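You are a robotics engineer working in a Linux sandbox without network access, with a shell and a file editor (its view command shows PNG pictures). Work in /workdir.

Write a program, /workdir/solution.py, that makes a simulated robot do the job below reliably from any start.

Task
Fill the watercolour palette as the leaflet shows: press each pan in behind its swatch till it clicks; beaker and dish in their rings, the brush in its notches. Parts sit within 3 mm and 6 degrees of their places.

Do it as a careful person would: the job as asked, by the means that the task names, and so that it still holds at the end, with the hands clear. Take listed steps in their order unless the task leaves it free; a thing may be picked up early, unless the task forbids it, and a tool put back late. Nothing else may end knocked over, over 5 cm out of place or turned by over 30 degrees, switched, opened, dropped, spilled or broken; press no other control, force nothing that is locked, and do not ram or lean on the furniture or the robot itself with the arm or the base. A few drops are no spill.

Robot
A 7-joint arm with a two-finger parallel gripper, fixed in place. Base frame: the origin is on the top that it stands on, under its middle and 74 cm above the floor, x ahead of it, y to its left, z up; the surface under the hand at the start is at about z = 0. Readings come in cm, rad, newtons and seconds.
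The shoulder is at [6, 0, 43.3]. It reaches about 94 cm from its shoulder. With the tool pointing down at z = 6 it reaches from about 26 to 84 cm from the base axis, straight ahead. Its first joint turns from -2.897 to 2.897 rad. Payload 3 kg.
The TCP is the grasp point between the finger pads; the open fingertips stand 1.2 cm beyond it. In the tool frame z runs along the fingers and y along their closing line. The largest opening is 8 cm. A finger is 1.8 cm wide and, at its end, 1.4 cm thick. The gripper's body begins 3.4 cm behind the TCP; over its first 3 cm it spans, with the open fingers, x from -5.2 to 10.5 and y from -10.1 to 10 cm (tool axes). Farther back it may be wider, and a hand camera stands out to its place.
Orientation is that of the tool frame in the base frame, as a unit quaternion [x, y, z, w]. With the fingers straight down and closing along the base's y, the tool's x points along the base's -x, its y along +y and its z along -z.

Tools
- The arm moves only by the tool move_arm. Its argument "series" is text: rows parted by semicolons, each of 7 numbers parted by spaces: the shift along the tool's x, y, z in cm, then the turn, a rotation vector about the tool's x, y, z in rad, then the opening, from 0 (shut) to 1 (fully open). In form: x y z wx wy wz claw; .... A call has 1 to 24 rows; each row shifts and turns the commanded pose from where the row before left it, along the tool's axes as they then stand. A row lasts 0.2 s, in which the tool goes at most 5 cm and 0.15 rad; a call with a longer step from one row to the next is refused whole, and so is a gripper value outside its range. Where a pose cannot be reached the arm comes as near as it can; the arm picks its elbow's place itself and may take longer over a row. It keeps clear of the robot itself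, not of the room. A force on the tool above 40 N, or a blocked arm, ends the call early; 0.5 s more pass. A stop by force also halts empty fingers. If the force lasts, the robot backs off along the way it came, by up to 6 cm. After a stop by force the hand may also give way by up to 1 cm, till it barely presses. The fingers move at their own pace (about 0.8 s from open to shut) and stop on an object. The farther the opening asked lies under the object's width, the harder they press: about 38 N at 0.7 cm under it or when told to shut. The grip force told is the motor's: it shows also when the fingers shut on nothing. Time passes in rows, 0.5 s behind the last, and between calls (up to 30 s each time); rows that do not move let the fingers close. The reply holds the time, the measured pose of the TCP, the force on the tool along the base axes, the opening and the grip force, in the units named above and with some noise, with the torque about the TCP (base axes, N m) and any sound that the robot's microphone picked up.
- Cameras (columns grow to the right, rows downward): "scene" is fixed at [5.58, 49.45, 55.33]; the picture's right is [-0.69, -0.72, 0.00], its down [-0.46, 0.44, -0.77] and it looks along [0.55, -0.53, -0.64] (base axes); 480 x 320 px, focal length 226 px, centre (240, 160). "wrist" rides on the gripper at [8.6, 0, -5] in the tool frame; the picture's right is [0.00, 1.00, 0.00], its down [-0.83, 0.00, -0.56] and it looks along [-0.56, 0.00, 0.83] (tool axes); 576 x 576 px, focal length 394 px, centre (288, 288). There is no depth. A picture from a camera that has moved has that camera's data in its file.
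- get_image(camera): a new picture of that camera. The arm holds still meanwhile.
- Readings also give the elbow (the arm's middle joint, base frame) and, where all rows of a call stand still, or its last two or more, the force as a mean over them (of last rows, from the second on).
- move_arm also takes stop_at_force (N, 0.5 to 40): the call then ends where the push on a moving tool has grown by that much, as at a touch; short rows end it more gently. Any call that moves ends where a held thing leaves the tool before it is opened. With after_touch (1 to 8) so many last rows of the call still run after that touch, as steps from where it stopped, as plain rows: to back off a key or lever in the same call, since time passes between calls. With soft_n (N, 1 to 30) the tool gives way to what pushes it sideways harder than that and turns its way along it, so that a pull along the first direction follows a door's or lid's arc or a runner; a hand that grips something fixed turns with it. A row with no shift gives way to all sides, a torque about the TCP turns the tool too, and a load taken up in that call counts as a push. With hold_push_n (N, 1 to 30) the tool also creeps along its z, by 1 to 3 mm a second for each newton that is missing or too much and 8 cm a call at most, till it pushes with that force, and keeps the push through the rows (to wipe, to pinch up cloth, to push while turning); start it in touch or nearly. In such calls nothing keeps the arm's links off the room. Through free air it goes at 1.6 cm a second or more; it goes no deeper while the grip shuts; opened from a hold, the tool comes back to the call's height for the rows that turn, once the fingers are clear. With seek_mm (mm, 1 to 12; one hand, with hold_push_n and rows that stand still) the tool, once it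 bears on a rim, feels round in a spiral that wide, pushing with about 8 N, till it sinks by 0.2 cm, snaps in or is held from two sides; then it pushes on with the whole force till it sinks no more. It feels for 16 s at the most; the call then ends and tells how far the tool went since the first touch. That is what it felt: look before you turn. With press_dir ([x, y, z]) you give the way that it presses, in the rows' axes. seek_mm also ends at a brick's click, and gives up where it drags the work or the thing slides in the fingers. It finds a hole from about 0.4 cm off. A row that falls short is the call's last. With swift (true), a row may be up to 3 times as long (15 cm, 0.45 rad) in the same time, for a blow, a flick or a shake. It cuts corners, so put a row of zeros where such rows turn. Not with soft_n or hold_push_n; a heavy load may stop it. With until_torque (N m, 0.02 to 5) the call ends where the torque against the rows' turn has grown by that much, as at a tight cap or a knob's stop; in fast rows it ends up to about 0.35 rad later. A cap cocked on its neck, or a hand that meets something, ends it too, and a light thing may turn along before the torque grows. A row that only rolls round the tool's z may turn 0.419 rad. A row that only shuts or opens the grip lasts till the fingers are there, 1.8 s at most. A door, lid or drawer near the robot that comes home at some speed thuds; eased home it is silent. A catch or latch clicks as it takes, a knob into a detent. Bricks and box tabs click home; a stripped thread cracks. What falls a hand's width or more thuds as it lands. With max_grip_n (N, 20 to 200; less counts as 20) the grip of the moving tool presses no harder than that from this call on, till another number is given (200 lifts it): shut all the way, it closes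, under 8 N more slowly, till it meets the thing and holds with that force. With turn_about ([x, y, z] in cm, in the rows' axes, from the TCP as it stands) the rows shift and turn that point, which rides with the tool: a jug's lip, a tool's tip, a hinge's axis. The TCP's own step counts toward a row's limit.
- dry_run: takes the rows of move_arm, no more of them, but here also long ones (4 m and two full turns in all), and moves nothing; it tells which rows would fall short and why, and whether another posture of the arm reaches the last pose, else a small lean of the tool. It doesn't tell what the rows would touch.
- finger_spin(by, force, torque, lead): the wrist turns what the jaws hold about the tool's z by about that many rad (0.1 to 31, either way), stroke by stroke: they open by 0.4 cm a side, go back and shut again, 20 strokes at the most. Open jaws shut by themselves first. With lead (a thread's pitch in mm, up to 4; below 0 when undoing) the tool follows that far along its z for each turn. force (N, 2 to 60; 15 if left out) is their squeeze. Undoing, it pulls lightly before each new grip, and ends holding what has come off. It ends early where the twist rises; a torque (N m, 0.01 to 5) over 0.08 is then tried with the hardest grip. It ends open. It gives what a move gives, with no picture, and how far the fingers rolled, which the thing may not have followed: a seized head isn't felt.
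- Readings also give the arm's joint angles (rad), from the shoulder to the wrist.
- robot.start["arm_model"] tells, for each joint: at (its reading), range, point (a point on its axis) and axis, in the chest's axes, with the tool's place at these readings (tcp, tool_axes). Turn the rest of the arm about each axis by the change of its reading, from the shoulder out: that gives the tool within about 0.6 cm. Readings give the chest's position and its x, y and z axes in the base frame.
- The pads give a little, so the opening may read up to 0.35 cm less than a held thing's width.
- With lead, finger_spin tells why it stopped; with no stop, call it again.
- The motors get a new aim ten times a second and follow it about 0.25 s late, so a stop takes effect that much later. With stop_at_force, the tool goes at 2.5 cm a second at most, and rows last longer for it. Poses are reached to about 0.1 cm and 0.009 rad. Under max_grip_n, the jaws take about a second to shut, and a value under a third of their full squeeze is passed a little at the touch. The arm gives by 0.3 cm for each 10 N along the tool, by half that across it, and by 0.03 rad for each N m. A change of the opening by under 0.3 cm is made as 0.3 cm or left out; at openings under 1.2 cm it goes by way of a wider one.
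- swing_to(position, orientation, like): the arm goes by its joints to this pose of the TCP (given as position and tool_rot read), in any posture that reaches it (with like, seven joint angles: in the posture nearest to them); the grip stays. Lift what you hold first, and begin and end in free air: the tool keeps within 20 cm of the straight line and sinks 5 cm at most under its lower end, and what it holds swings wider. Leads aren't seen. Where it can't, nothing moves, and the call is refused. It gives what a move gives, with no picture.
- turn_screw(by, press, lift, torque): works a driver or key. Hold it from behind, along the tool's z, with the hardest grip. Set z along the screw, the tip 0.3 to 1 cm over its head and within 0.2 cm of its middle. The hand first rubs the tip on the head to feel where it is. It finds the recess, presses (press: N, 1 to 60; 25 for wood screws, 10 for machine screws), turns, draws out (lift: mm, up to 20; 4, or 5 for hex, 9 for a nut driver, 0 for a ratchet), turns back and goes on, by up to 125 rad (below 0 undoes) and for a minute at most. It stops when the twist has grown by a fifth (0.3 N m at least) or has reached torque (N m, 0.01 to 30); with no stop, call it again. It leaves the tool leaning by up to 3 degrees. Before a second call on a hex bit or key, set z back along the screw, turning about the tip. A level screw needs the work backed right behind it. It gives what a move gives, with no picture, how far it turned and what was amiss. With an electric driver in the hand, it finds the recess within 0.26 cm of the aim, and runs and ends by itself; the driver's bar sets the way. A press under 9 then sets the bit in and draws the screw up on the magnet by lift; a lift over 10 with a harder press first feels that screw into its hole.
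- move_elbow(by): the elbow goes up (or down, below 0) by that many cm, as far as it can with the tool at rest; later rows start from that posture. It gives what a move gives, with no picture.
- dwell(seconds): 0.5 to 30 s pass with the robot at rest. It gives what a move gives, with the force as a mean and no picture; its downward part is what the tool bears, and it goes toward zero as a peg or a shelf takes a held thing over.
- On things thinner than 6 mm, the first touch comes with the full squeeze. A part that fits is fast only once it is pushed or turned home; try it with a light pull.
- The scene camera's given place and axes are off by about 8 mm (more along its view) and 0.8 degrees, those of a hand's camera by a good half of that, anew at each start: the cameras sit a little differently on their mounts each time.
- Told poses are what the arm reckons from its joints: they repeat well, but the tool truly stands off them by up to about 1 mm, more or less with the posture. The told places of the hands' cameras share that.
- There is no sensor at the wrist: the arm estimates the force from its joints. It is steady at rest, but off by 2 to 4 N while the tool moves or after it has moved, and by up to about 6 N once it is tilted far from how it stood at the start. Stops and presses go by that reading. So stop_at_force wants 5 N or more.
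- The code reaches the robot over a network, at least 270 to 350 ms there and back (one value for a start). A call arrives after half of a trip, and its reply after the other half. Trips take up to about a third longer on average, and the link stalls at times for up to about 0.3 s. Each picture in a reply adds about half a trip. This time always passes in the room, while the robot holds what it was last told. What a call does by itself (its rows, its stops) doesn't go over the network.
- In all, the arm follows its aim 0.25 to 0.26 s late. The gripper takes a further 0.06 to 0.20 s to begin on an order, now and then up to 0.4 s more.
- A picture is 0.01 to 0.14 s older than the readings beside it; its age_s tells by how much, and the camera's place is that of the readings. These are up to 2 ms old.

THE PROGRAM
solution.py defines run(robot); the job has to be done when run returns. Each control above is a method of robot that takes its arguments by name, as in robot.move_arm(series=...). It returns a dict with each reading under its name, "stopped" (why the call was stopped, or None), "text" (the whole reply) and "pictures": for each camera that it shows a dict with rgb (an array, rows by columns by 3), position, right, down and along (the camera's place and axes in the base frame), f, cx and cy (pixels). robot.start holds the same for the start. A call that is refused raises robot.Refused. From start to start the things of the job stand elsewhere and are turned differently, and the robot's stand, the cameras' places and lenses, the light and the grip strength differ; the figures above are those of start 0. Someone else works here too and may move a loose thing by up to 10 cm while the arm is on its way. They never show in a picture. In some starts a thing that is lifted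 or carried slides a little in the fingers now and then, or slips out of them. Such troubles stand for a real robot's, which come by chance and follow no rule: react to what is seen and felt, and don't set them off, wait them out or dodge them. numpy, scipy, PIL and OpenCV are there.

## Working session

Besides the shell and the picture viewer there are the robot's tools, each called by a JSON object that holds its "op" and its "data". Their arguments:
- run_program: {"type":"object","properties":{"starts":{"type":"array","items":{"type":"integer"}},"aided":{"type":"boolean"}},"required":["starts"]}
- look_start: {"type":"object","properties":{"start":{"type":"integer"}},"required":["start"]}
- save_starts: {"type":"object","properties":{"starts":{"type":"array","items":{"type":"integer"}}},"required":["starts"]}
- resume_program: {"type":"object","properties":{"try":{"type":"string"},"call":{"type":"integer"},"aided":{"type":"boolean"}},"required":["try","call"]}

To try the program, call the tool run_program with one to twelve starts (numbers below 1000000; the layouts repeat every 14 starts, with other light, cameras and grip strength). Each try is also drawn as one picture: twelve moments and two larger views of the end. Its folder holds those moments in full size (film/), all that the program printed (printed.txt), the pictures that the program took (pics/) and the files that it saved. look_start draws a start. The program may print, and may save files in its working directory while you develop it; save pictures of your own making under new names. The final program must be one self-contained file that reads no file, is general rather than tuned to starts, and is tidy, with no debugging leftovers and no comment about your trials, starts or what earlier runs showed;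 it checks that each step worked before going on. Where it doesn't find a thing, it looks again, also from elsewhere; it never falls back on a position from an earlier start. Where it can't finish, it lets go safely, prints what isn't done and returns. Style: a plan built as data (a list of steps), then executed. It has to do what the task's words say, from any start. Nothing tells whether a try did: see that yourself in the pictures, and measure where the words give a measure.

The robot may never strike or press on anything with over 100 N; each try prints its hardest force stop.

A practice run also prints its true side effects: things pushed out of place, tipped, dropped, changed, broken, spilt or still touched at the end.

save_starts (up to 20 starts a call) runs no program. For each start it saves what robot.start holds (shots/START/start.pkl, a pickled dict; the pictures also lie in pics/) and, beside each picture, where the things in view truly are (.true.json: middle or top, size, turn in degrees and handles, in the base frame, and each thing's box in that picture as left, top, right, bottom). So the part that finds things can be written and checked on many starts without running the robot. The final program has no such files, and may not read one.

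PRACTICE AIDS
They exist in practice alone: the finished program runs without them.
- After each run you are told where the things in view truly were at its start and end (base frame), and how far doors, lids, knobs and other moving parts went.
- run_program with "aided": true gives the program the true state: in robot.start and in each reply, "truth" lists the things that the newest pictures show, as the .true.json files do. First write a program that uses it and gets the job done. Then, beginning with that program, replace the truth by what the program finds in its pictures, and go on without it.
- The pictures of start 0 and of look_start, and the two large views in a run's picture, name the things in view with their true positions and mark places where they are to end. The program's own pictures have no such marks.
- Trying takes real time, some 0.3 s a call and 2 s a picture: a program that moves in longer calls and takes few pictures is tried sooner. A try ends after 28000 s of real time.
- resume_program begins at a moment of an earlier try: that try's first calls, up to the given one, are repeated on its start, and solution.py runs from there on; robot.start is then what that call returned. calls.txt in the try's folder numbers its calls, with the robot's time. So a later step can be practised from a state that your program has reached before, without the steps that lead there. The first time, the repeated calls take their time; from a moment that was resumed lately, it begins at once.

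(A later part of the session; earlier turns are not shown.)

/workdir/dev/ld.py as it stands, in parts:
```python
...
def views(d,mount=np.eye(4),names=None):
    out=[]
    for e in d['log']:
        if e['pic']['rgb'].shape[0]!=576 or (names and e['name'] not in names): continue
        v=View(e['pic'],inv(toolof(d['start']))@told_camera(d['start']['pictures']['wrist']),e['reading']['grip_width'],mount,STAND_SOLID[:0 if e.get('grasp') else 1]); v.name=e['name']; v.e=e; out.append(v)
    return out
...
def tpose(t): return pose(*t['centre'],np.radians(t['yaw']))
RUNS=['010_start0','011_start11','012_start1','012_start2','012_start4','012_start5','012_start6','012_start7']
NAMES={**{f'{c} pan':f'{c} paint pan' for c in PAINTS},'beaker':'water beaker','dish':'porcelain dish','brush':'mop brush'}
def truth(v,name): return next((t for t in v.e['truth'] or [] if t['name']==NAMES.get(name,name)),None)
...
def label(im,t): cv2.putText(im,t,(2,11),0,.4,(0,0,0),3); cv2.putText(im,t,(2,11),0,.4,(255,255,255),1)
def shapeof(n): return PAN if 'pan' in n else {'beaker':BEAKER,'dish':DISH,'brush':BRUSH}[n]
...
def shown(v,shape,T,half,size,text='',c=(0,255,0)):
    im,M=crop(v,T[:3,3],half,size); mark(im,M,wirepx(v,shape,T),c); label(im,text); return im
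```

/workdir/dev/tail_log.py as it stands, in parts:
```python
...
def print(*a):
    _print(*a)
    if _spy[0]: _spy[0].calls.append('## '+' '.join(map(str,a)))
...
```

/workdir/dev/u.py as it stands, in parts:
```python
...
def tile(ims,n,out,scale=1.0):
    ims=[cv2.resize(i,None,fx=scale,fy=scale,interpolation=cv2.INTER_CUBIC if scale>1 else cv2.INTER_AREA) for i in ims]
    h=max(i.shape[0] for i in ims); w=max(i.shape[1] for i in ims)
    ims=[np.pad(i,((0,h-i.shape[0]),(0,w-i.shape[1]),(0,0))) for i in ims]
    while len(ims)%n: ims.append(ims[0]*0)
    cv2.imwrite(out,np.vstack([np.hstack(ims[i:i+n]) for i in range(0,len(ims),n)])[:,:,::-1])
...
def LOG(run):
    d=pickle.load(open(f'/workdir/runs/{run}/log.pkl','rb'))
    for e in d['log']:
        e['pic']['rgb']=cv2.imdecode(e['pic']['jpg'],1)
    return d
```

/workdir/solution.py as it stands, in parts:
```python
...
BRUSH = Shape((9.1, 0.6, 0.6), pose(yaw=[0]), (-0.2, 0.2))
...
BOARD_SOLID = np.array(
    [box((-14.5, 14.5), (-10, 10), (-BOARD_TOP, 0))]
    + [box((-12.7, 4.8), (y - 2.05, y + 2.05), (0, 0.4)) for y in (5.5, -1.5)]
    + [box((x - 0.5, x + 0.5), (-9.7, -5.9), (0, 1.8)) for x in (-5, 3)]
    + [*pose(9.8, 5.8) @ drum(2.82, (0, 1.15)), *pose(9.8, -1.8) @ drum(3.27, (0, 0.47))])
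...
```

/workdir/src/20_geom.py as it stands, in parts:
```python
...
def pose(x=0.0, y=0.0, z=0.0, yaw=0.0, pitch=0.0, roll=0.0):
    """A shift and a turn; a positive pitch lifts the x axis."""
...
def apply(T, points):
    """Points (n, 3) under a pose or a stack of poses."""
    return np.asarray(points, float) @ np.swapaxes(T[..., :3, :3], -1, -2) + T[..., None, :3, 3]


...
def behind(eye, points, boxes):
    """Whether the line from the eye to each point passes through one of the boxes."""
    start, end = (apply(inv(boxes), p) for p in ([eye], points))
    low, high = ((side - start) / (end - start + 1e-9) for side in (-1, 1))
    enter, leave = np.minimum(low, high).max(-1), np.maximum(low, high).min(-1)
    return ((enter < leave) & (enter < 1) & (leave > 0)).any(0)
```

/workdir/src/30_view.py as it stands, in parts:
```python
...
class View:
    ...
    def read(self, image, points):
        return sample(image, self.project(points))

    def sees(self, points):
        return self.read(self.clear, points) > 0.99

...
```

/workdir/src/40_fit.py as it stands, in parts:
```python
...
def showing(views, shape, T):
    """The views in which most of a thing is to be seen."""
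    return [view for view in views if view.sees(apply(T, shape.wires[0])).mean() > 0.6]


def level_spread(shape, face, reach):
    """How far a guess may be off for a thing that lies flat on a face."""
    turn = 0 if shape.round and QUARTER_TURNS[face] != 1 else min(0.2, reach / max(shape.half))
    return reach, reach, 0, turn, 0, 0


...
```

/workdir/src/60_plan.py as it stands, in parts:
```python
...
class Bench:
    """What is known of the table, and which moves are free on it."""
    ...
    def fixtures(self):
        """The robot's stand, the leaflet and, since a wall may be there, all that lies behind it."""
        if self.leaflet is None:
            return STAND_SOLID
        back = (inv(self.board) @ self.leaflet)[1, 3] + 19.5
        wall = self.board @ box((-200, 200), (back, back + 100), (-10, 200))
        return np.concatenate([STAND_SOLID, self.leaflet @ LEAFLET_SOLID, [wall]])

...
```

```bash
cd /workdir && cat src/80_job.py dev/tail_truth.py dev/tail_log.py dev/build.sh dev/ld.py
```

```text
# ---------------------------------------------------------------------------------------
# The job
# ---------------------------------------------------------------------------------------

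# The steps in the leaflet's order: the thing, its shape and its place in the board frame.
PLAN = ([(f"{colour} pan", PAN, pose(x, y, 0.7)) for colour, (x, y, _) in zip(PAINTS, BAYS)]
        + [("beaker", BEAKER, pose(9.8, 5.8, 2.6)),
           ("dish", DISH, pose(9.8, -1.8, 1.0)),
           ("brush", BRUSH, pose(-0.4, -7.8, 1.35))])
TRIES = 8
# Views of the swatches for calibration: the turn from their bearing, the pitch and the distance.
CALIBRATION_VIEWS = ((0, -0.3, 38), (-1.2, -0.3, 23), (0, -0.1, 20), (1.5, -0.3, 23))


class Job:
    def __init__(self, robot):
        self.robot, self.arm = robot, Arm(robot)
        self.things = [Thing(*step) for step in PLAN]
        self.bench = Bench(self.arm.chain, self.things)
        self.in_tool = inv(self.arm.tool) @ told_camera(robot.start["pictures"]["wrist"])
        self.mount = np.eye(4)
        self.grasp = None

    # Moving and looking

    def look(self):
        picture = self.robot.get_image(camera="wrist")["pictures"]["wrist"]
        return View(picture, self.in_tool, self.arm.width, self.mount)

    def travel(self, goal):
        """Go through free air to a pose of the tool."""
        arm, grasp = self.arm, self.grasp
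        hand, carried = hand_solid(arm.width), ()
        if grasp:
            hand, carried = np.concatenate([hand, grasp.held @ grasp.thing.shape.solid]), (grasp.thing,)
        route = next(self.bench.routes(arm.tool, arm.joints, goal, hand, *carried), None)
        if route is None:
            raise Trouble("there is no free route")
        for tool, joints in route:
            through = arm.swing(tool, joints)
            self.check_hold()
            if not through:
                raise Trouble(f"the arm was stopped ({arm.stopped})")

    def check_hold(self):
        if self.grasp and self.arm.width < self.grasp.width - 0.6:
            self.grasp = None
            raise Trouble("it is not in the fingers")

    def views(self, points, distance, least=1):
        """Pictures that show the points, one after the other."""
        for tool in self.bench.viewpoints(points, distance, self.in_tool, least):
            self.travel(tool)
            yield self.look()

    # Finding things

    def find_board(self):
        """Rise and turn the hand on the spot till the board is seen, then calibrate on it."""
        arm, bench = self.arm, self.bench
        arm.slide(pose(z=max(0, 40 - arm.tool[2, 3])) @ arm.tool, pace=4)
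        radius, bearing, height = polar(arm.tool)[:3]
        for turn in (0, 1.0, 2.0, 3.0, -1.9, -1.0):
            self.travel(from_polar(radius, bearing, height, turn))
            board, match = spot_board(self.look())
            if match > 0.85:
                break
        else:
            raise Trouble("the board is not to be seen")
        bench.board = board
        bench.leaflet = board @ pose(0, 12, -BOARD_TOP, roll=LEAFLET_LEAN)
        views = []
        for turn, pitch, distance in CALIBRATION_VIEWS:
            self.travel(aimed(apply(board, SWATCHES).mean(0), distance, turn, pitch, self.in_tool))
            views.append(self.look())
        self.mount, bench.board, error = calibrate(views, [spot_board(view)[0] for view in views])
        if error > 0.8:
            raise Trouble("the camera could not be calibrated")
        return views

    def sweep(self):
        """Views from high up of the table on all sides of the board."""
        points = apply(self.bench.board, grid(steps(48, 3), steps(24, 3) - 3, [-1]))
        radius = polar(pose(*points.T))[:, 0]
        return list(self.views(points[(radius > 15) & (radius < 87)], 48, least=3))

    # Taking and putting

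    def take(self, thing, final):
        arm, bench, shunned = self.arm, self.bench, []
        for _ in range(6):
            grasp = bench.choose_grasp(thing, final, shunned)
            if grasp is None:
                self.make_room(thing, final)
                continue
            planned = thing.pose @ grasp.tool
            fingers = hand_solid(grasp.opening)[len(PALM_SOLID):]
            self.travel(over(planned, fingers, -planned[:3, 2]))
            self.watch(thing)
            pick = thing.pose @ grasp.tool
            if np.abs(pick - planned).max() > 0.6:
                continue
            near = pick @ pose(z=-1.0 - 2 * thing.shape.half[2] + thing.shape.heights[0])
            arm.slide(near, grasp.opening)
            self.watch(thing)
            planned, pick = pick, thing.pose @ grasp.tool
            if np.abs(pick - planned).max() < 0.4:
                if arm.reaches(pick):
                    break
                shunned.append(grasp)
            arm.slide(over(planned, fingers, -planned[:3, 2]))
        else:
            raise Trouble("no grasp came about")
        arm.slide(pick @ pose(z=-0.3 - 2 * thing.shape.half[2] + thing.shape.heights[0]))
        if not arm.slide(pick, pace=0.4, stop_at_force=12):
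            raise Trouble("the fingers met something")
        arm.grip(0)
        self.grasp = grasp
        self.check_hold()
        arm.slide(over(pick, grasp.held @ thing.shape.solid, -pick[:3, 2]))
        self.check_hold()

    def make_room(self, thing, final):
        """Set aside the neighbour that keeps the hand from a thing."""
        loose = [t for t in self.things if t is not thing and not t.done and t.pose is not None]
        for other in sorted(loose, key=lambda t: np.linalg.norm((t.pose - thing.pose)[:3, 3]))[:4]:
            if self.bench.choose_grasp(thing, final, without=[other]) and self.bench.choose_grasp(other, False):
                self.take(other, False)
                self.put(False)
                return
        raise Trouble("there is no way to take it")

    def put(self, final):
        arm, bench, grasp = self.arm, self.bench, self.grasp
        thing = grasp.thing
        spot = bench.free_spot(thing)
        place, final, _ = bench.choose_place(grasp, spot, final)
        self.travel(over(place, thing.shape.solid) @ inv(grasp.held))
        self.measure_hold()
        place, final, _ = bench.choose_place(grasp, spot, final)
        tool = place @ inv(grasp.held)
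        arm.slide(pose(z=1.6) @ tool)
        self.check_hold()
        miss = (pose(z=1.6) @ tool - arm.tool)[:3, 3]
        arm.slide(pose(*miss[:2], -0.25) @ tool, pace=0.25, stop_at_force=7)
        self.check_hold()
        if final and thing.shape is PAN:
            self.press()
        arm.slide(arm.tool)
        arm.grip(grasp.width + RELEASE_PLAY)
        self.grasp, thing.pose = None, place
        arm.slide(pose(z=7) @ arm.aim)
        self.watch(thing)
        return final

    def press(self):
        arm = self.arm
        start = arm.tool
        for depth in (0.5, 0.8, 1.0, 1.2):
            arm.slide(pose(z=-depth) @ start, pace=0.2)
            if arm.clicked or arm.push > 28:
                break

    def step(self, thing):
        for _ in range(TRIES):
            try:
                self.take(thing, True)
                if self.put(True):
                    thing.done = True
                    return
            except Trouble as trouble:
                print(f"{thing.name}: {trouble}")
                self.recover(thing)
        raise Trouble(f"the {thing.name} could not be put in its place")


def run(robot):
    job = Job(robot)
    job.survey()
    for thing in job.things:
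        job.step(thing)


# ---- dev tail: truth instead of sight ----
def tpose(t): return pose(*t['centre'],np.radians(t['yaw']))
def take_truth(s):
    T=s.robot.T; b=s.bench
    for t in s.things:
        if NAMES[t.name] in T and not (s.grasp and s.grasp.thing is t):
            t.pose=tpose(T[NAMES[t.name]]); b.table_points.append(t.pose[:2,3])
    if 'leaflet' in T: b.leaflet=tpose(T['leaflet'])@pose(0,-9.65,-13.3,roll=LEAFLET_LEAN)
    if 'spare brush rest' in T: b.rest=tpose(T['spare brush rest'])@pose(0.6,0,0.7)
def survey(s):
    s.find_board(); s.sweep(); take_truth(s)
    for t in s.things:
        if t.pose is None:
            print('unseen',t.name)
    s.closeup(np.array([t.pose[:3,3] for t in s.things if t.pose is not None]))
def closeup(s,c):
    for v in s.views(np.atleast_2d(c),28): take_truth(s)
def watch(s,thing):
    old=thing.pose; s.look(); take_truth(s)
    if NAMES[thing.name] not in s.robot.fresh: print(thing.name,'not in view')
    else:
        t=s.robot.fresh[NAMES[thing.name]]
        if np.linalg.norm(old[:3,3]-thing.pose[:3,3])>0.25 or t['tilt']: print(thing.name,'differs',old[:3,3].round(2),t['centre'],t['yaw'],t['tilt'])
        if thing.shape.round: thing.pose=pose(*t['centre'],numbers(old)[3])
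        elif thing.shape is PAN: thing.pose=pose(*t['centre'],numbers(old)[3]+wrap(np.radians(t['yaw'])-numbers(old)[3],np.pi))
def measure_hold(s):
    s.look(); g=s.grasp; t=s.robot.fresh.get(NAMES[g.thing.name])
    if t:
        c=apply(inv(s.arm.tool),[t['centre']])[0]; d=c-g.held[:3,3]
        if abs(d).max()>0.2 or t['tilt']>3: print(g.thing.name,'slid',d.round(2),t['tilt']); g.held[:3,3]=c
def recover(s,thing):
    a=s.arm
    if s.grasp: raise
    a.slide(pose(z=max(0,12-a.tool[2,3]))@a.tool,4.5); s.look(); take_truth(s)
    s.closeup(a.tool[:3,3]*(1,1,0)); print('now',s.robot.T[NAMES[thing.name]])
    s.fails=getattr(s,'fails',0)+1
    if s.robot.T[NAMES[thing.name]]['tilt']>20 or s.fails>4: raise
Job.survey,Job.watch,Job.measure_hold,Job.recover,Job.closeup=survey,watch,measure_hold,recover,closeup


# ---- dev tail: logging ----
import pickle, sys, time, traceback
NAMES={**{f'{c} pan':f'{c} paint pan' for c in PAINTS},'beaker':'water beaker','dish':'porcelain dish','brush':'mop brush'}
class Spy:
    def __init__(s,robot):
        s._r=robot; s.start=robot.start; s.Refused=robot.Refused; s.last=robot.start; s.log=[]; s.T={}; s.calls=[]; s.fresh={}; s.job=None; s.n=0
        s.note(robot.start)
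    def note(s,r):
        s.fresh={t['name']:t for t in r.get('truth') or []}; s.T.update(s.fresh)
    def __getattr__(s,name):
        f=getattr(s._r,name)
        def g(**k):
            who=[]; fr=sys._getframe(1)
            while fr and fr.f_code.co_name!='run': who.append(fr.f_code.co_name); fr=fr.f_back
            s.n+=1
            try: r=f(**k)
            except s.Refused as x:
                s.calls.append(f'{s.n} {name} {"<".join(who[:3])} REFUSED {x}'); raise
            if name=='get_image':
                s.note(r); p=dict(r['pictures'][k['camera']]); p['jpg']=cv2.imencode('.png',p.pop('rgb'))[1]; j=s.job
                s.log.append(dict(name=[w for w in who[1:] if w!='views'][0],who=who,n=s.n,pic=p,reading={k:v for k,v in s.last.items() if k not in('pictures','truth')},truth=r.get('truth'),
                    mount=j.mount,board=j.bench.board,leaflet=j.bench.leaflet,poses={t.name:t.pose for t in j.things},done=[t.name for t in j.things if t.done],
                    grasp=j.grasp and (j.grasp.thing.name,j.grasp.held.copy(),j.grasp.width),current=getattr(j,'current',None)))
                s.calls.append(f'{s.n} picture {len(s.log)-1} {"<".join(who[1:4])}')
            elif name=='dry_run': s.calls.append(f'{s.n} dry {r["text"][:150]}')
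            else:
                s.last=r
                x=[l for l in r['text'].split('\n') if not l.startswith(('t:','position','tool_rot','wrist_force','torque','grip_','joint','elbow','chest','stops so','mean force'))]
                s.calls.append(f"{s.n} {r['t']:.0f}s {name[:5]} {'<'.join(who[:3])} p={r['position']} F={r['wrist_force']} w={r['grip_width']} g={r['grip_force']} q3={r['joint angles'][2]:.2f} {' | '.join(x)}")
            return r
        return g
_print=print; _spy=[None]
def print(*a):
    _print(*a)
    if _spy[0]: _spy[0].calls.append('## '+' '.join(map(str,a)))
_init=Job.__init__; _step=Job.step; _run=run
def init(s,robot): _init(s,robot); robot.job=s
def step(s,t): s.current=t.name; s.robot.calls.append('== '+t.name); return _step(s,t)
Job.__init__=init; Job.step=step
def run(robot):
    spy=_spy[0]=Spy(robot); t0=time.time()
    try: _run(spy)
    except Exception: _print(traceback.format_exc()[-420:])
    finally:
        pickle.dump(dict(log=spy.log,T=spy.T,start=dict(robot.start)),open('log.pkl','wb')); open('trace.txt','w').write('\n'.join(spy.calls)+'\n')
        _print('real %.0f s, cpu %.0f s'%(time.time()-t0,time.process_time()))
#!/bin/bash
# build.sh [tails...]
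cd /workdir; cat src/[0-9]*.py > solution.py
for t in "$@"; do cat dev/tail_$t.py >> solution.py; done
python -c "import ast;ast.parse(open('solution.py').read())" && wc -l solution.py
import sys,glob,time; sys.path.insert(0,'/workdir/dev')
from u import *
import u
for f in sorted(glob.glob('/workdir/src/[0-9]*.py')): exec(compile(open(f).read(),f,'exec'))
np.set_printoptions(suppress=True,precision=3,linewidth=170)
def toolof(r): return frame(Rotation.from_quat(r['tool_rot']).as_matrix(),r['position'])
def views(d,mount=np.eye(4),names=None):
    out=[]
    for e in d['log']:
        if e['pic']['rgb'].shape[0]!=576 or (names and e['name'] not in names): continue
        v=View(e['pic'],inv(toolof(d['start']))@told_camera(d['start']['pictures']['wrist']),e['reading']['grip_width'],mount,STAND_SOLID[:0 if e.get('grasp') else 1]); v.name=e['name']; v.e=e; out.append(v)
    return out
def dots(v,im,P,c=(0,255,0),s=1):
    for q in v.project(np.reshape(P,(-1,3))):
        if abs(q).max()<3000: cv2.circle(im,tuple(np.round(((q+.5)*s-.5)*16).astype(int)),12,c,-1,cv2.LINE_AA,4)
def calibrated(run):
    d=LOG(run); V=views(d); C=[v for v in V if v.name=='cal']
    m,B,e=calibrate(C,[spot_board(v)[0] for v in C])
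    for v in V: v.remount(m)
    return d,V,m,B,e
def tpose(t): return pose(*t['centre'],np.radians(t['yaw']))
RUNS=['010_start0','011_start11','012_start1','012_start2','012_start4','012_start5','012_start6','012_start7']
NAMES={**{f'{c} pan':f'{c} paint pan' for c in PAINTS},'beaker':'water beaker','dish':'porcelain dish','brush':'mop brush'}
def truth(v,name): return next((t for t in v.e['truth'] or [] if t['name']==NAMES.get(name,name)),None)
def crop(v,c,half,size,im=None):
    u=v.project(np.array([c],float))[0]; r=half/v.pixel_size(np.array(c,float)); s=size/(2*r)
    M=np.array([[s,0,size/2-s*u[0]],[0,s,size/2-s*u[1]]])
    return cv2.warpAffine((v.rgb if im is None else im).astype('u1'),M,(size,size),flags=cv2.INTER_CUBIC),M
def mark(im,M,uv,c=(0,255,0),r=14):
    for q in np.reshape(uv,(-1,2))@M[:,:2].T+M[:,2]:
        if abs(q).max()<3000: cv2.circle(im,tuple(np.round(q*16).astype(int)),r,c,-1,cv2.LINE_AA,4)
def label(im,t): cv2.putText(im,t,(2,11),0,.4,(0,0,0),3); cv2.putText(im,t,(2,11),0,.4,(255,255,255),1)
def shapeof(n): return PAN if 'pan' in n else {'beaker':BEAKER,'dish':DISH,'brush':BRUSH}[n]
def wirepx(v,shape,T):
    p,d,l,r,c=shape.wires; e=apply(inv(T),[v.eye])[0]; l,r=(((e-p)*n).sum(1)>0 for n in(l,r))
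    return v.project(apply(T,p[(l^r)|l&c]))
def shown(v,shape,T,half,size,text='',c=(0,255,0)):
    im,M=crop(v,T[:3,3],half,size); mark(im,M,wirepx(v,shape,T),c); label(im,text); return im
```

```bash
cd /workdir && cat dev/u.py dev/t3.py dev/t8.py dev/t10.py; ls runs; sed -n 1,75p runs/012_start6/trace.txt | cut -c1-170
```

```text
import pickle, numpy as np, cv2, json
def L(path,cam='wrist'):
    return pickle.load(open(path,'rb'))['pictures'][cam]
def tile(ims,n,out,scale=1.0):
    ims=[cv2.resize(i,None,fx=scale,fy=scale,interpolation=cv2.INTER_CUBIC if scale>1 else cv2.INTER_AREA) for i in ims]
    h=max(i.shape[0] for i in ims); w=max(i.shape[1] for i in ims)
    ims=[np.pad(i,((0,h-i.shape[0]),(0,w-i.shape[1]),(0,0))) for i in ims]
    while len(ims)%n: ims.append(ims[0]*0)
    cv2.imwrite(out,np.vstack([np.hstack(ims[i:i+n]) for i in range(0,len(ims),n)])[:,:,::-1])
def ray(p,u,v):
    d=np.array(p['along'])+np.array(p['right'])*(u-p['cx'])/p['f']+np.array(p['down'])*(v-p['cy'])/p['f']
    return np.array(p['position'],float),d
def onz(p,u,v,z):
    o,d=ray(p,u,v); return o+d*(z-o[2])/d[2]
def rect(p,img,z,x0,x1,y0,y1,s,O=np.zeros(2),yaw=0):
    xs=np.arange(x0,x1,s)+s/2; ys=np.arange(y1,y0,-s)-s/2
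    X,Y=np.meshgrid(xs,ys); c,n=np.cos(yaw),np.sin(yaw)
    P=np.stack([O[0]+c*X-n*Y,O[1]+n*X+c*Y,X*0+z],-1)-p['position']
    w=P@p['along']; w=np.where(w>1,w,np.nan)
    u=P@p['right']/w*p['f']+p['cx']-.5; v=P@p['down']/w*p['f']+p['cy']-.5
    return cv2.remap(img,np.nan_to_num(u,nan=-9).astype('f4'),np.nan_to_num(v,nan=-9).astype('f4'),cv2.INTER_CUBIC)
def ST(s): return pickle.load(open(f'/workdir/shots/{s}/start.pkl','rb'))
def LOG(run):
    d=pickle.load(open(f'/workdir/runs/{run}/log.pkl','rb'))
    for e in d['log']:
        e['pic']['rgb']=cv2.imdecode(e['pic']['jpg'],1)
    return d
exec(open('dev/ld.py').read())
import pickle
H=[]; COL={'pan':list(PAINTS.values()),'beaker':[(18,24,60)],'dish':[(195,180,160)],'brush':[(120,12,8)]}
for run in RUNS:
    d=LOG(run); V=views(d,d['log'][-1]['mount'],('find_board','sweep','closeup')); V=[v for v in V if v.e['current'] is None]
    T0={'leaflet':d['T']['leaflet']}
    for v in V[::-1]: T0.update({t['name']:t for t in v.e['truth'] or []})
    B=V[-1].e['board']; t0=time.time()
    L,val=spot_leaflet([v for v in V if v.name!='closeup'],B); Lt=tpose(T0['leaflet'])@pose(0,-9.65,-13.3,roll=LEAFLET_LEAN)
    print(run,'leaflet',numbers(inv(B)@L)[[0,1,3]],'err',(numbers(inv(B)@L)-numbers(inv(B)@Lt))[[0,1,3]],round(val,2),'%.1fs'%(time.time()-t0))
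    b=Bench(None,[]); b.board,b.leaflet=B,L
    solids=np.concatenate([b.fixtures()[1:],B@BOARD_SOLID[:1]])
    def allowed(eye,P):
        x,y,_=apply(inv(B),P).T
        return (abs(x)<50)&(abs(y+2)<27)&~behind(eye,P,solids)
    t0=time.time()
    for i,v in enumerate(V):
        if v.name=='find_board': continue
        for k,sh,fl,most in (('pan',PAN,0,24),('beaker',BEAKER,0,3),('dish',DISH,0,3),('brush',BRUSH,1.3,3)):
            tr=[n for n in NAMES if n.endswith(k) and NAMES[n] in T0]; got=set()
            for G in spot(v,sh,0,COL[k],fl,allowed,most):
                F,s=fit([v],sh,G,level_spread(sh,0,.4))
                n=[n for n in tr if np.linalg.norm(F[:3,3]-T0[NAMES[n]]['centre'])<.8 and (sh.round or abs(wrap(numbers(F)[3]-np.radians(T0[NAMES[n]]['yaw']),np.pi if sh is PAN else 2*np.pi))<.2)]
                near=min(np.linalg.norm(F[:2,3]-T0[NAMES[n]]['centre'][:2]) for n in NAMES if NAMES[n] in T0)
                got|=set(n); H.append((run,i,v.name,k,'true' if n else 'near' if near<3.5 else 'false',s,F,n,min(np.linalg.norm(tint_seen(v,sh,F)-tint(c)) for c in COL[k])))
            for n in tr:
                if n not in got and showing([v],sh,tpose(T0[NAMES[n]])) and np.linalg.norm(v.eye-T0[NAMES[n]]['centre'])<65: H.append((run,i,v.name,k,'miss',0,tpose(T0[NAMES[n]]),[n]))
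    print('%.1fs'%(time.time()-t0))
pickle.dump(H,open('tmp/H.pkl','wb'))
for vn in('sweep','closeup'):
  for k in('pan','beaker','dish','brush'):
    print(vn,k,*[f"{c} {len(A)} {np.percentile(A,[0,5,50] if c=='true' else [50,95,100]).round(2) if A and c!='miss' else ''}" for c in('true','near','false','miss') for A in [[h[5] for h in H if h[2:5]==(vn,k,c)]]])
    print('      tint',*[f"{c} {np.percentile(A,[50,95,100] if c=='true' else [0,5,50]).round(2) if A else ''}" for c in('true','near','false') for A in [[h[8] for h in H if h[2:5]==(vn,k,c)]]])
exec(open('dev/ld.py').read())
D=[]
for run in RUNS:
    d=LOG(run); V=views(d,d['log'][-1]['mount'],('measure_hold',))
    for v in V:
        n,held,w=v.e['grasp']; t=truth(v,n)
        if t and t['tilt']<30: D.append((run,v,n,held,t))
base={run:np.median([(v.tool@h)[:3,3]-t['centre'] for r,v,n,h,t in D if r==run],0) for run in RUNS}
for spread,trust in (((.25,.12,.6,0,.16,0),.1),((.25,.12,.6,0,.16,0),.2),((.3,.15,.6,0,.16,0),.05)):
  R=[]; print(spread,trust)
  for run,v,n,held,t in D:
        sh=shapeof(n); G=v.tool@held; about=pose(*v.tool[:3,3],numbers(v.tool@FINGERS_DOWN)[3])
        F,s=fit([v],sh,G,spread,about,trust); s0=match([v],sh,G[None])[0]
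        ax=about[:3,:3].T; c=t['centre']+base[run]
        err=ax@(F[:3,3]-c); nom=ax@(G[:3,3]-c); tilt=np.degrees(np.arccos(min(1,F[2,2])))
        R.append((run,n,s,*err,*nom,tilt-t['tilt']))
        if trust==.1 and (abs(err[0])>.2 or abs(tilt-t['tilt'])>4 or abs(nom[2])>.2 or t['tilt']>2): print('  ',run,n,'%.2f %.2f'%(s0,s),err.round(2),nom.round(2),round(tilt),t['tilt'],'pitch',round(numbers(v.tool@FINGERS_DOWN)[4],1))
  for k in ('pan','beaker','dish','brush'):
    A=np.array([r[2:] for r in R if r[1].endswith(k)]); print(k,len(A),'score',np.percentile(A[:,0],[0,5,50]).round(2),'err',A[:,1:4].mean(0).round(2),A[:,1:4].std(0).round(2),'nominal sd',A[:,4:7].std(0).round(2),'tilt',A[:,7].mean().round(1),A[:,7].std().round(1))
exec(open('dev/ld.py').read())
for run in RUNS:
    d=LOG(run); m=d['log'][-1]['mount']; V=views(d,m); O=[]; BB=[]; AA=[]
    for i,v in enumerate(V):
        if v.name=='measure_hold':
            n,held,w=v.e['grasp']; sh=shapeof(n); G=v.tool@held
            if sh is PAN:
                F,s=fit([v],sh,G,(.3,.3,.0,0,0,0),pose(*v.tool[:3,3],numbers(v.tool@FINGERS_DOWN)[3]))
                O.append((inv(v.tool)@F-held)[:2,3])
            B=v.e['board']; found,px=swatch_marks(v,B,0.4)
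            if len(found)>=2:
                r=least_squares(lambda x:np.r_[(v.project(apply(B@pose(x[0],x[1],0,x[2]),SWATCHES[found]))-px).ravel(),x[2]/.01],[0,0,0],loss='soft_l1')
                BB.append((len(found),*r.x))
            else: BB.append((len(found),0,0,0))
    BB=np.array(BB)
    print(run,'mount',numbers(m).round(3),'in-hand offset',np.median(O,0).round(2),np.std(O,0).round(2))
    print('   n',BB[:,0].astype(int)); print('   x',BB[:,1].round(2)); print('   y',BB[:,2].round(2))
002_start1
003_start0
004_start0
004_start2
005_start0
006_start14
006_start15
006_start16
006_start17
006_start18
006_start19
006_start20
007_start13
008_start0
009_start0
010_start0
011_start1
011_start11
011_start2
011_start4
011_start5
011_start6
012_start1
012_start2
012_start4
012_start5
012_start6
012_start7
1 2s move_ slide<find_board<survey p=[42.68, 29.65, 39.98] F=[2.6, 0.5, -0.2] w=8.0 g=0.1 q3=0.04 
2 4s swing swing<travel<find_board p=[42.7, 29.67, 39.95] F=[2.1, 0.0, 0.4] w=8.0 g=0.0 q3=-0.01 
3 picture 0 find_board<survey
4 6s swing swing<travel<find_board p=[37.5, 26.31, 30.64] F=[-0.2, -1.3, 2.0] w=8.0 g=0.0 q3=0.01 
5 picture 1 find_board<survey
6 8s swing swing<travel<find_board p=[41.1, 29.03, 16.38] F=[-0.5, 0.7, 0.6] w=8.0 g=0.1 q3=-0.00 
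7 picture 2 find_board<survey
8 11s swing swing<travel<find_board p=[39.7, 28.16, 13.46] F=[0.8, 0.0, 1.1] w=8.0 g=0.2 q3=0.01 
9 picture 3 find_board<survey
10 14s swing swing<travel<find_board p=[40.73, 28.83, 16.37] F=[-0.2, -1.1, 0.4] w=8.0 g=0.0 q3=0.02 
11 picture 4 find_board<survey
12 18s swing swing<travel<views p=[64.44, 22.92, 38.4] F=[0.3, -0.8, 0.1] w=8.0 g=0.0 q3=-0.00 
13 picture 5 views<sweep<survey
14 21s swing swing<travel<views p=[53.52, 25.52, 39.94] F=[1.0, -0.9, 1.7] w=8.0 g=0.1 q3=0.03 
15 picture 6 views<sweep<survey
16 25s swing swing<travel<views p=[64.88, 34.53, 38.35] F=[1.8, -0.4, 1.3] w=8.0 g=0.1 q3=0.05 
17 picture 7 views<sweep<survey
18 30s swing swing<travel<views p=[37.24, 27.11, 38.6] F=[-0.1, 0.8, -1.2] w=8.0 g=0.0 q3=-0.07 
19 picture 8 views<sweep<survey
20 33s swing swing<travel<views p=[26.04, 34.75, 39.92] F=[0.4, -1.0, 1.8] w=8.0 g=0.1 q3=-0.02 
21 picture 9 views<sweep<survey
22 38s swing swing<travel<views p=[12.64, 37.28, 34.51] F=[-0.5, 0.4, 1.6] w=8.0 g=0.0 q3=-0.02 
23 picture 10 views<sweep<survey
24 45s swing swing<travel<views p=[78.45, 9.57, 20.03] F=[0.8, 0.0, 1.1] w=8.0 g=0.0 q3=-0.02 
25 picture 11 views<closeup<survey
26 47s swing swing<travel<views p=[72.24, 31.45, 19.86] F=[-1.0, -0.6, 0.3] w=8.0 g=0.0 q3=0.01 
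27 picture 12 views<closeup<survey
28 52s swing swing<travel<views p=[17.86, 28.97, 20.04] F=[2.3, -1.9, -0.7] w=8.0 g=0.0 q3=0.08 
29 picture 13 views<closeup<survey
== yellow pan
30 56s swing swing<travel<take p=[75.18, 32.02, 7.3] F=[0.6, 2.0, 0.2] w=8.0 g=0.1 q3=0.01 
31 picture 14 watch<take<step
32 58s move_ slide<take<step p=[75.19, 32.69, 3.77] F=[2.1, 1.7, 0.7] w=3.33 g=0.0 q3=0.01 
33 picture 15 watch<take<step
34 dry every row is in reach
35 61s move_ slide<take<step p=[75.23, 32.84, 3.07] F=[1.3, -1.0, 1.8] w=3.33 g=0.2 q3=0.01 
36 62s move_ slide<take<step p=[75.2, 33.03, 1.96] F=[-0.2, -0.1, 1.5] w=3.33 g=0.0 q3=0.01 
37 64s move_ slide<grip<take p=[75.21, 33.02, 1.97] F=[-0.2, -0.1, 1.6] w=2.02 g=25.9 q3=0.01 
38 65s move_ slide<take<step p=[75.22, 32.0, 7.94] F=[1.5, 0.9, 0.8] w=2.02 g=25.9 q3=0.02 
39 68s swing swing<travel<put p=[53.46, 37.55, 12.99] F=[1.6, 0.0, 0.3] w=2.02 g=26.0 q3=0.02 
40 70s swing swing<travel<put p=[33.72, 35.24, 7.95] F=[1.4, -1.1, 2.6] w=2.02 g=25.9 q3=0.15 
41 picture 16 measure_hold<put<step
42 72s move_ slide<put<step p=[33.74, 35.21, 5.36] F=[-0.3, 0.4, 1.8] w=2.02 g=25.9 q3=0.08 
43 75s move_ slide<put<step p=[33.77, 35.27, 3.93] F=[0.7, -1.2, 2.7] w=2.02 g=25.9 q3=0.05 stopped in row 8: the force on the tool changed by as much as was asked; the c
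44 76s move_ slide<press<put p=[33.79, 35.28, 3.91] F=[-1.1, -1.5, 14.7] w=2.02 g=26.6 q3=0.05 
45 78s move_ slide<press<put p=[33.75, 35.28, 3.79] F=[-4.1, -4.8, 19.5] w=2.02 g=26.1 q3=0.05 heard: snap
46 79s move_ slide<put<step p=[33.74, 35.27, 3.79] F=[0.1, 1.5, 0.4] w=2.02 g=26.3 q3=0.05 
47 80s move_ slide<grip<put p=[33.74, 35.26, 3.79] F=[-0.3, -0.5, 0.8] w=2.92 g=0.0 q3=0.05 
48 82s move_ slide<put<step p=[33.72, 35.25, 10.78] F=[2.0, 0.9, 1.6] w=2.92 g=0.0 q3=0.25 
49 picture 17 watch<put<step
== orange pan
50 85s swing swing<travel<take p=[25.49, 32.44, 9.11] F=[2.7, -0.9, 1.2] w=2.92 g=0.1 q3=0.01 
51 87s swing swing<travel<take p=[18.31, 28.24, 7.44] F=[1.0, 0.3, -0.7] w=2.92 g=0.2 q3=0.03 
52 picture 18 watch<take<step
53 89s move_ slide<take<step p=[15.1, 27.22, 3.52] F=[0.6, 0.3, -0.7] w=4.42 g=0.0 q3=0.10 
54 picture 19 watch<take<step
55 dry every row is in reach
56 91s move_ slide<take<step p=[14.65, 27.06, 2.92] F=[1.5, 0.6, -0.1] w=4.42 g=0.1 q3=0.11 
57 92s move_ slide<take<step p=[14.0, 26.92, 2.1] F=[0.9, -0.1, -0.8] w=4.42 g=0.1 q3=0.13 
58 94s move_ slide<grip<take p=[14.04, 26.89, 2.13] F=[0.7, -0.5, -1.2] w=3.12 g=25.3 q3=0.13 
59 96s move_ slide<take<step p=[18.82, 28.33, 8.09] F=[0.5, -0.1, -1.1] w=3.12 g=25.3 q3=0.03 
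60 98s swing swing<travel<put p=[37.0, 35.26, 8.11] F=[-0.9, -1.1, 0.1] w=3.12 g=25.9 q3=0.02 
61 picture 20 measure_hold<put<step
62 100s move_ slide<put<step p=[36.99, 35.31, 5.55] F=[0.4, -0.5, -1.3] w=3.12 g=26.0 q3=0.02 
63 103s move_ slide<put<step p=[37.04, 35.37, 4.06] F=[0.5, 0.0, 0.5] w=3.12 g=26.3 q3=0.03 stopped in row 8: the force on the tool changed by as much as was asked; the c
64 104s move_ slide<press<put p=[37.03, 35.37, 3.93] F=[-3.2, -2.0, 13.5] w=3.12 g=26.1 q3=0.03 heard: snap
65 106s move_ slide<put<step p=[37.01, 35.35, 3.93] F=[0.8, 3.5, 1.0] w=3.12 g=26.2 q3=0.03 
66 107s move_ slide<grip<put p=[36.98, 35.35, 3.89] F=[-0.1, 1.8, 0.8] w=4.03 g=0.0 q3=0.03 
67 109s move_ slide<put<step p=[36.9, 35.31, 10.88] F=[-0.8, 1.5, -1.4] w=4.03 g=0.1 q3=0.02 
68 picture 21 watch<put<step
== red pan
69 116s swing swing<travel<take p=[52.4, 39.46, 12.2] F=[2.1, -0.7, 0.4] w=4.03 g=0.2 q3=-0.01 
70 118s swing swing<travel<take p=[69.63, 39.65, 7.18] F=[0.2, 0.8, 1.6] w=4.03 g=0.0 q3=0.00 
71 picture 22 watch<take<make_room
72 120s move_ slide<take<make_room p=[69.61, 39.71, 7.4] F=[0.4, 1.2, 0.0] w=5.72 g=0.1 q3=0.00 
```

```bash
cd /workdir && cat > dev/t11.py <<'E'
exec(open('dev/ld.py').read())
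d=LOG(sys.argv[1]); ims=[]
for i,e in enumerate(d['log'][:int(sys.argv[2])]):
    im=cv2.resize(e['pic']['rgb'],(320,320),interpolation=cv2.INTER_AREA); label(im,f"{i} {e['name']}"); ims.append(im)
while len(ims)%5: ims.append(ims[0]*0)
cv2.imwrite('tmp/a.png',np.vstack([np.hstack(ims[i:i+5]) for i in range(0,len(ims),5)])[...,::-1])
E
python dev/t11.py 012_start6 25
```

```text
(no output)
```

View /workdir/tmp/a.png

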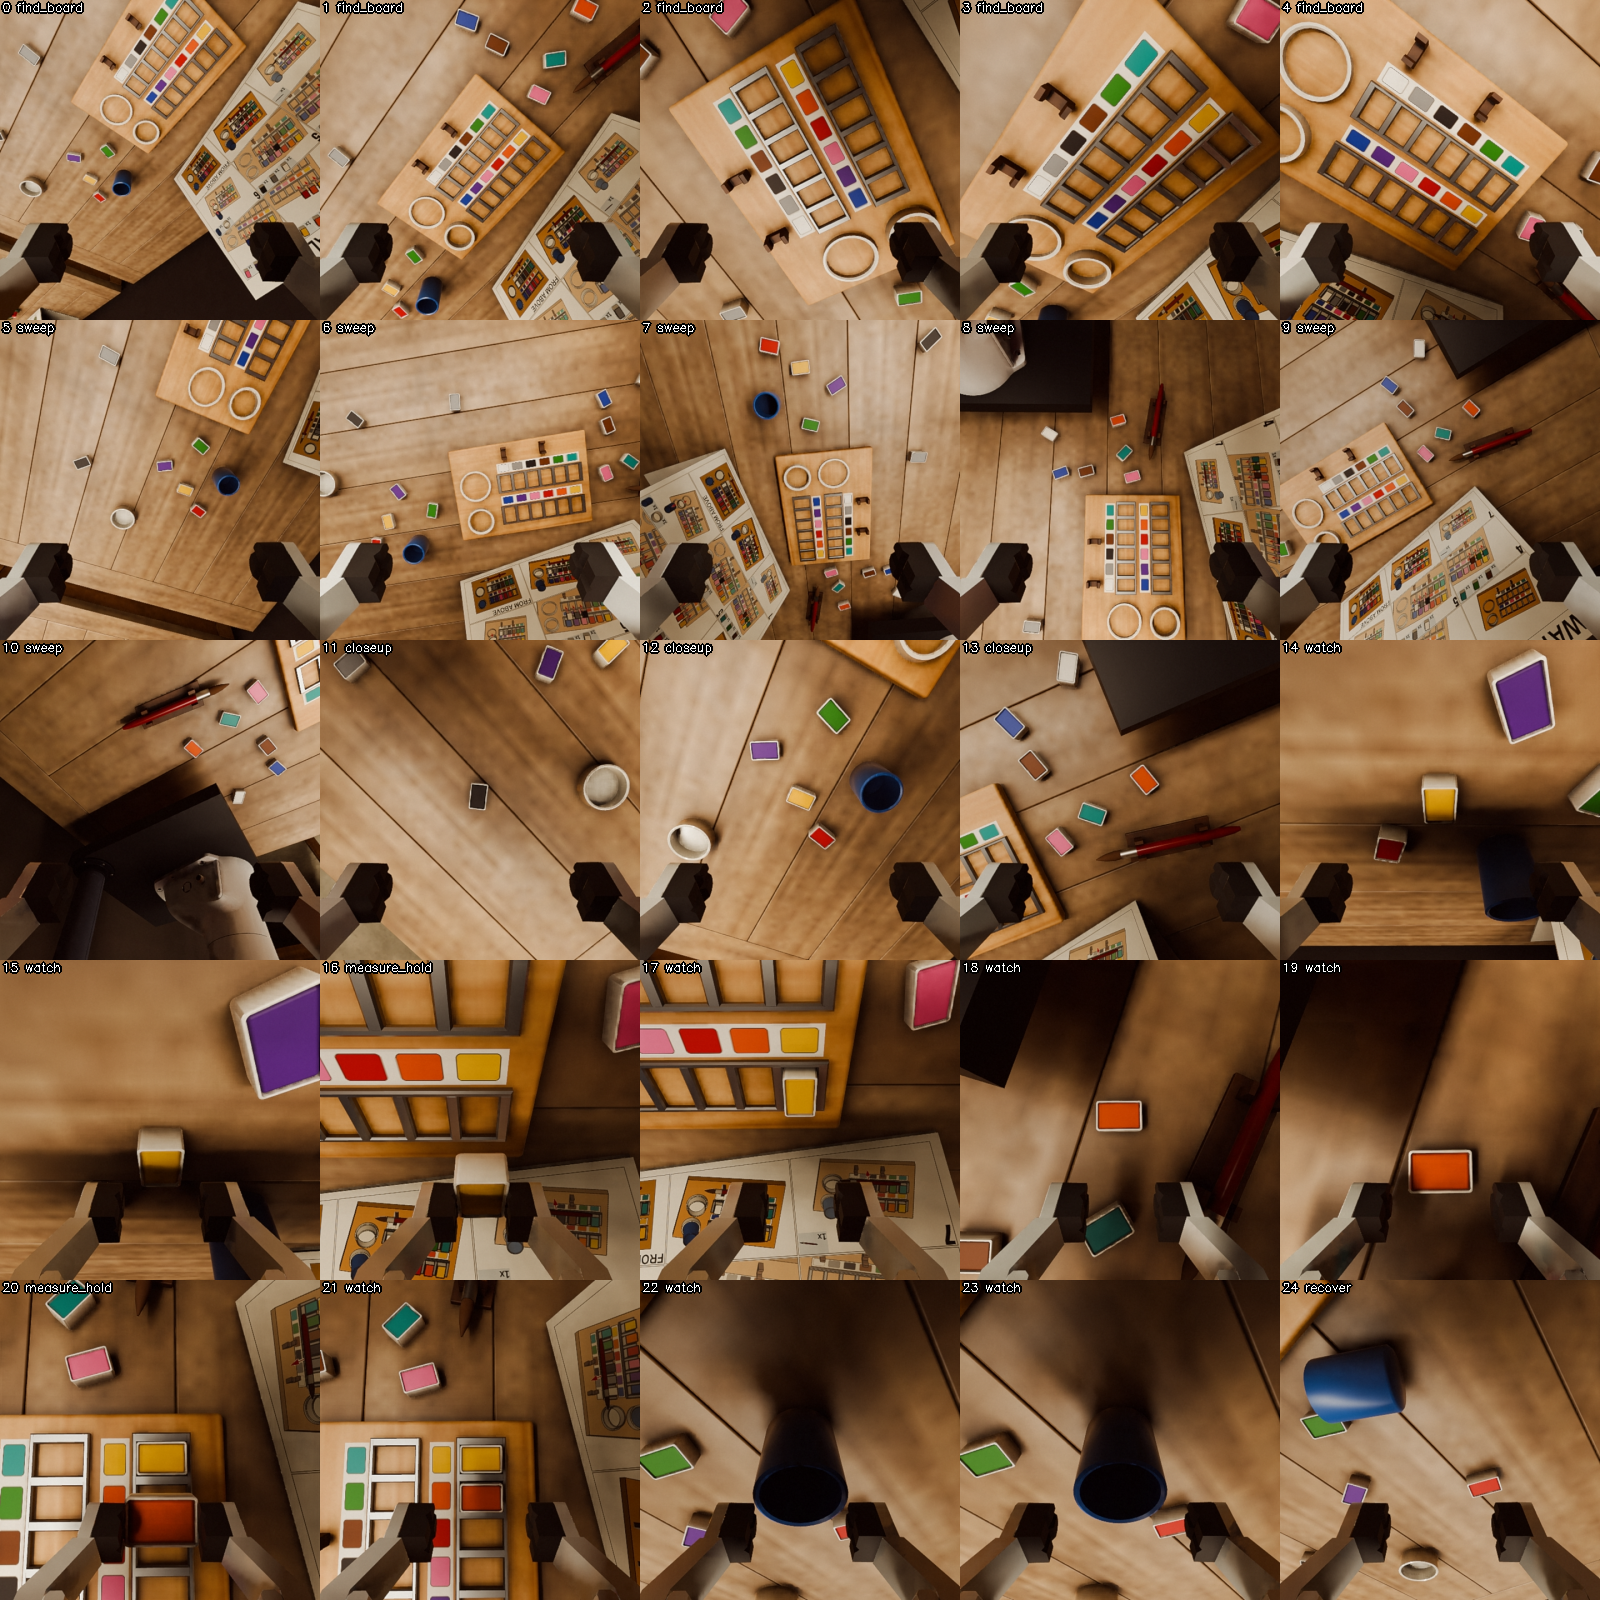

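```bash
cd /workdir && cat runs/01[012]*/trace.txt | grep -o "^[0-9]* [0-9]*s [a-z_]* [a-z_<]* .*heard: [a-z ,;]*" | sed -E 's/^[0-9]+ [0-9]+s [a-z_]+ ([a-z_<]+) .*heard:/\1/' | sort | uniq -c; cat runs/01[012]*/trace.txt | grep -B3 -A3 "pop" | cut -c1-190; grep -h "differs\|left the" runs/01[012]*/trace.txt | cut -c1-220
cat > dev/t12.py <<'E'
exec(open('dev/ld.py').read())
for run in RUNS:
    d=pickle.load(open(f'runs/{run}/log.pkl','rb')); last={}
    for i,e in enumerate(d['log']):
        for t in e['truth'] or []:
            n=t['name']
            if n in last and np.linalg.norm(np.subtract(t['centre'],last[n][1]['centre']))>.5 and not (e['grasp'] and NAMES[e['grasp'][0]]==n) and not(last[n][2] and NAMES[last[n][2][0]]==n):
                print(run,n,'pic',last[n][0],'->',i,'current',e['current'],e['name'],last[n][1]['centre'],last[n][1]['yaw'],t['centre'],t['yaw'])
            last[n]=(i,t,e['grasp'])
E
python dev/t12.py
```

```text
      2 slide<grip<put snap
     94 slide<press<put snap
      3 slide<put<step pop
      4 slide<put<step snap 
69 104s move_ slide<press<put p=[69.87, 19.7, 3.71] F=[-3.9, -0.7, 10.3] w=3.11 g=33.8 q3=0.01 
70 106s move_ slide<press<put p=[69.88, 19.69, 3.69] F=[-6.2, -2.8, 16.6] w=3.11 g=33.8 q3=0.01 
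71 106s move_ slide<press<put p=[69.85, 19.7, 3.63] F=[-8.4, -3.7, 19.1] w=3.11 g=33.9 q3=0.01 heard: snap
72 108s move_ slide<put<step p=[69.81, 19.72, 3.63] F=[0.2, -0.9, 0.5] w=3.11 g=34.3 q3=0.01 heard: pop
73 109s move_ slide<grip<put p=[69.81, 19.72, 3.61] F=[-0.5, -0.1, 0.3] w=4.0 g=0.1 q3=0.01 heard: snap
74 110s move_ slide<put<step p=[69.76, 19.74, 10.51] F=[-0.7, -0.3, -0.3] w=4.0 g=0.2 q3=0.02 
75 picture 22 watch<put<step
--
243 379s move_ slide<put<step p=[28.57, -30.25, 4.21] F=[-0.6, 0.9, -2.8] w=3.12 g=30.5 q3=-0.02 stopped in row 8: the force on the tool changed by as much as was asked; the commanded pose n
244 380s move_ slide<press<put p=[28.6, -30.26, 4.01] F=[-1.9, 3.4, 6.9] w=3.12 g=31.1 q3=-0.02 
245 381s move_ slide<press<put p=[28.58, -30.26, 3.91] F=[-3.3, 5.6, 15.3] w=3.12 g=30.5 q3=-0.02 heard: snap
246 382s move_ slide<put<step p=[28.58, -30.29, 3.92] F=[0.4, 2.1, -3.2] w=3.12 g=30.8 q3=-0.02 heard: pop
247 384s move_ slide<grip<put p=[28.6, -30.3, 3.91] F=[0.6, 1.3, -2.0] w=4.03 g=0.0 q3=-0.02 
248 385s move_ slide<put<step p=[28.61, -30.29, 10.99] F=[0.0, 1.3, -4.6] w=4.03 g=0.1 q3=-0.04 
249 picture 60 watch<put<step
--
116 188s move_ slide<put<step p=[42.44, 35.34, 3.79] F=[0.8, -0.3, 1.7] w=3.12 g=26.5 q3=0.00 stopped in row 8: the force on the tool changed by as much as was asked; the commanded pose now 
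117 189s move_ slide<press<put p=[42.49, 35.39, 3.77] F=[-1.6, -1.3, 13.2] w=3.12 g=26.2 q3=0.00 
118 191s move_ slide<press<put p=[42.44, 35.37, 3.66] F=[-1.7, -3.5, 17.9] w=3.12 g=26.3 q3=-0.00 heard: snap
119 192s move_ slide<put<step p=[42.43, 35.35, 3.65] F=[0.9, -1.4, 0.7] w=3.12 g=25.9 q3=-0.00 heard: pop
120 193s move_ slide<grip<put p=[42.44, 35.37, 3.64] F=[0.7, -1.4, 0.8] w=4.03 g=0.1 q3=-0.00 heard: snap
121 195s move_ slide<put<step p=[42.41, 35.33, 10.65] F=[1.2, -0.6, 0.6] w=4.03 g=0.0 q3=-0.01 
122 picture 33 watch<put<step
## dish differs [22.8 -6.7  1. ] [23.1, 1.8, 1.0] 15.0 0
## brush differs [54.85 23.55  3.16] [54.8, 23.6, 3.2] -135.0 9
## pink pan differs [53.4 37.3  0.7] [46.0, 42.6, 0.7] -147.0 0
78 128s move_ slide<take<make_room p=[69.62, 39.67, 9.87] F=[-0.1, 0.7, 1.6] w=2.65 g=0.1 q3=0.00 stopped in row 4: the held thing left the tool; the commanded pose is now the measured one
## beaker differs [63.9 37.1  2.2] [63.9, 37.1, 2.2] -28.0 91
## beaker differs [63.9 37.1  2.2] [63.9, 37.1, 2.2] -28.0 91
## beaker differs [54.73 35.61  4.41] [55.2, 35.4, 4.6] 58.0 71
251 346s move_ slide<take<step p=[10.41, 37.57, 7.85] F=[1.0, 2.3, 0.8] w=0.0 g=21.6 q3=0.01 stopped in row 4: the held thing left the tool; the commanded pose is now the measured one
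010_start0 white paint pan pic 17 -> 18 current orange pan watch [61.8, 29.7, 0.7] -129.0 [68.2, 32.2, 0.7] -120.0
011_start11 porcelain dish pic 70 -> 71 current dish watch [22.8, -6.7, 1.0] 16.0 [23.1, 1.8, 1.0] 15.0
012_start1 pink paint pan pic 30 -> 31 current pink pan watch [53.4, 37.3, 0.7] -147.0 [46.0, 42.6, 0.7] -147.0
012_start6 water beaker pic 23 -> 24 current red pan recover [69.6, 39.7, 2.6] -128.0 [64.1, 37.0, 2.2] -28.0
012_start6 green paint pan pic 23 -> 24 current red pan recover [65.1, 32.1, 0.7] -18.0 [64.6, 31.5, 0.7] -23.0
```

```bash
cd /workdir
cat > dev/t13.py <<'E'
exec(open('dev/ld.py').read())
R=[]; rng=np.random.default_rng(0); ims=[]
for run in RUNS:
    d=LOG(run); V=views(d,d['log'][-1]['mount'],('watch',))
    for i,v in enumerate(V):
        e=v.e; b=Bench(None,[]); b.board,b.leaflet=e['board'],e['leaflet']
        P={n:tpose(truth(v,n)) for n in NAMES if truth(v,n) and truth(v,n)['tilt']<10}
        for n,T in P.items():
            if n in e['done'] or n==e['current']: continue
            sh=shapeof(n); S=np.concatenate([b.fixtures()[1:],b.board@BOARD_SOLID]+[Q@shapeof(m).solid for m,Q in P.items() if m!=n])
            pts=apply(T,sh.wires[0]); pts=pts[pts[:,2]>T[2,3]]
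            vis=(v.sees(pts)&~behind(v.eye,pts,S)).mean()
            if vis<.6: continue
            F,s=fit([v],sh,T,level_spread(sh,0,.6))
            G=pose(*rng.normal(0,3,2))@T
            far=min(np.linalg.norm((G-Q)[:2,3]) for Q in P.values())>3.5 and showing([v],sh,G) and not behind(v.eye,[G[:3,3]],S)[0]
            f=fit([v],sh,G,level_spread(sh,0,.6))[1] if far else np.nan
            dv=v.eye-T[:3,3]; R.append((n.split()[-1],s,f,vis,np.linalg.norm(dv),np.degrees(np.arccos(dv[2]/np.linalg.norm(dv))),np.linalg.norm((F-T)[:2,3])))
            if s<.3: ims.append(shown(v,sh,F,3.5 if sh is not BRUSH else 10,200,'%s %.2f v%.2f d%.0f a%.0f'%(n[:5],s,vis,*R[-1][4:6])))
for k in('pan','beaker','dish','brush'):
    A=np.array([r[1:] for r in R if r[0]==k])
    for nm,m in(('all',A[:,2]>0),('plain',(A[:,2]>.9)&(A[:,4]<55))):
        print(k,nm,m.sum(),np.percentile(A[m,0],[0,1,5,50]).round(2),'false',np.nanpercentile(A[m,1],[50,90,99,100]).round(2),'err',np.percentile(A[m,5],[50,95,100]).round(2))
tile(ims[:40],8,'tmp/a.png')
E
time python dev/t13.py
```

```text
pan all 201 [0.23 0.31 0.34 0.45] false [0.09 0.13 0.21 0.24] err [0.15 0.32 0.66]
pan plain 84 [0.34 0.35 0.38 0.49] false [0.08 0.12 0.16 0.16] err [0.13 0.26 0.32]
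beaker all 13 [0.45 0.45 0.46 0.56] false [0.09 0.19 0.22 0.22] err [0.14 0.24 0.24]
beaker plain 3 [0.54 0.54 0.54 0.56] false [0.05 0.05 0.05 0.05] err [0.22 0.22 0.22]
dish all 21 [0.32 0.33 0.33 0.46] false [0.08 0.11 0.12 0.12] err [0.2  0.62 1.02]
dish plain 1 [0.53 0.53 0.53 0.53] false [nan nan nan nan] err [0.13 0.13 0.13]
brush all 15 [0.37 0.37 0.38 0.54] false [0.3  0.34 0.35 0.35] err [0.15 0.53 0.68]
numpy/lib/_nanfunctions_impl.py:1406: RuntimeWarning: All-NaN slice encountered
  return _nanquantile_unchecked(
Traceback (most recent call last):
  File "/workdir/dev/t13.py", line 23, in <module>
    print(k,nm,m.sum(),np.percentile(A[m,0],[0,1,5,50]).round(2),'false',np.nanpercentile(A[m,1],[50,90,99,100]).round(2),'err',np.percentile(A[m,5],[50,95,100]).round(2))
                       ~~~~~~~~~~~~~^^^^^^^^^^^^^^^^^^^
IndexError: index -1 is out of bounds for axis 0 with size 0

real	0m15.371s
user	0m14.851s
sys	0m0.775s
```

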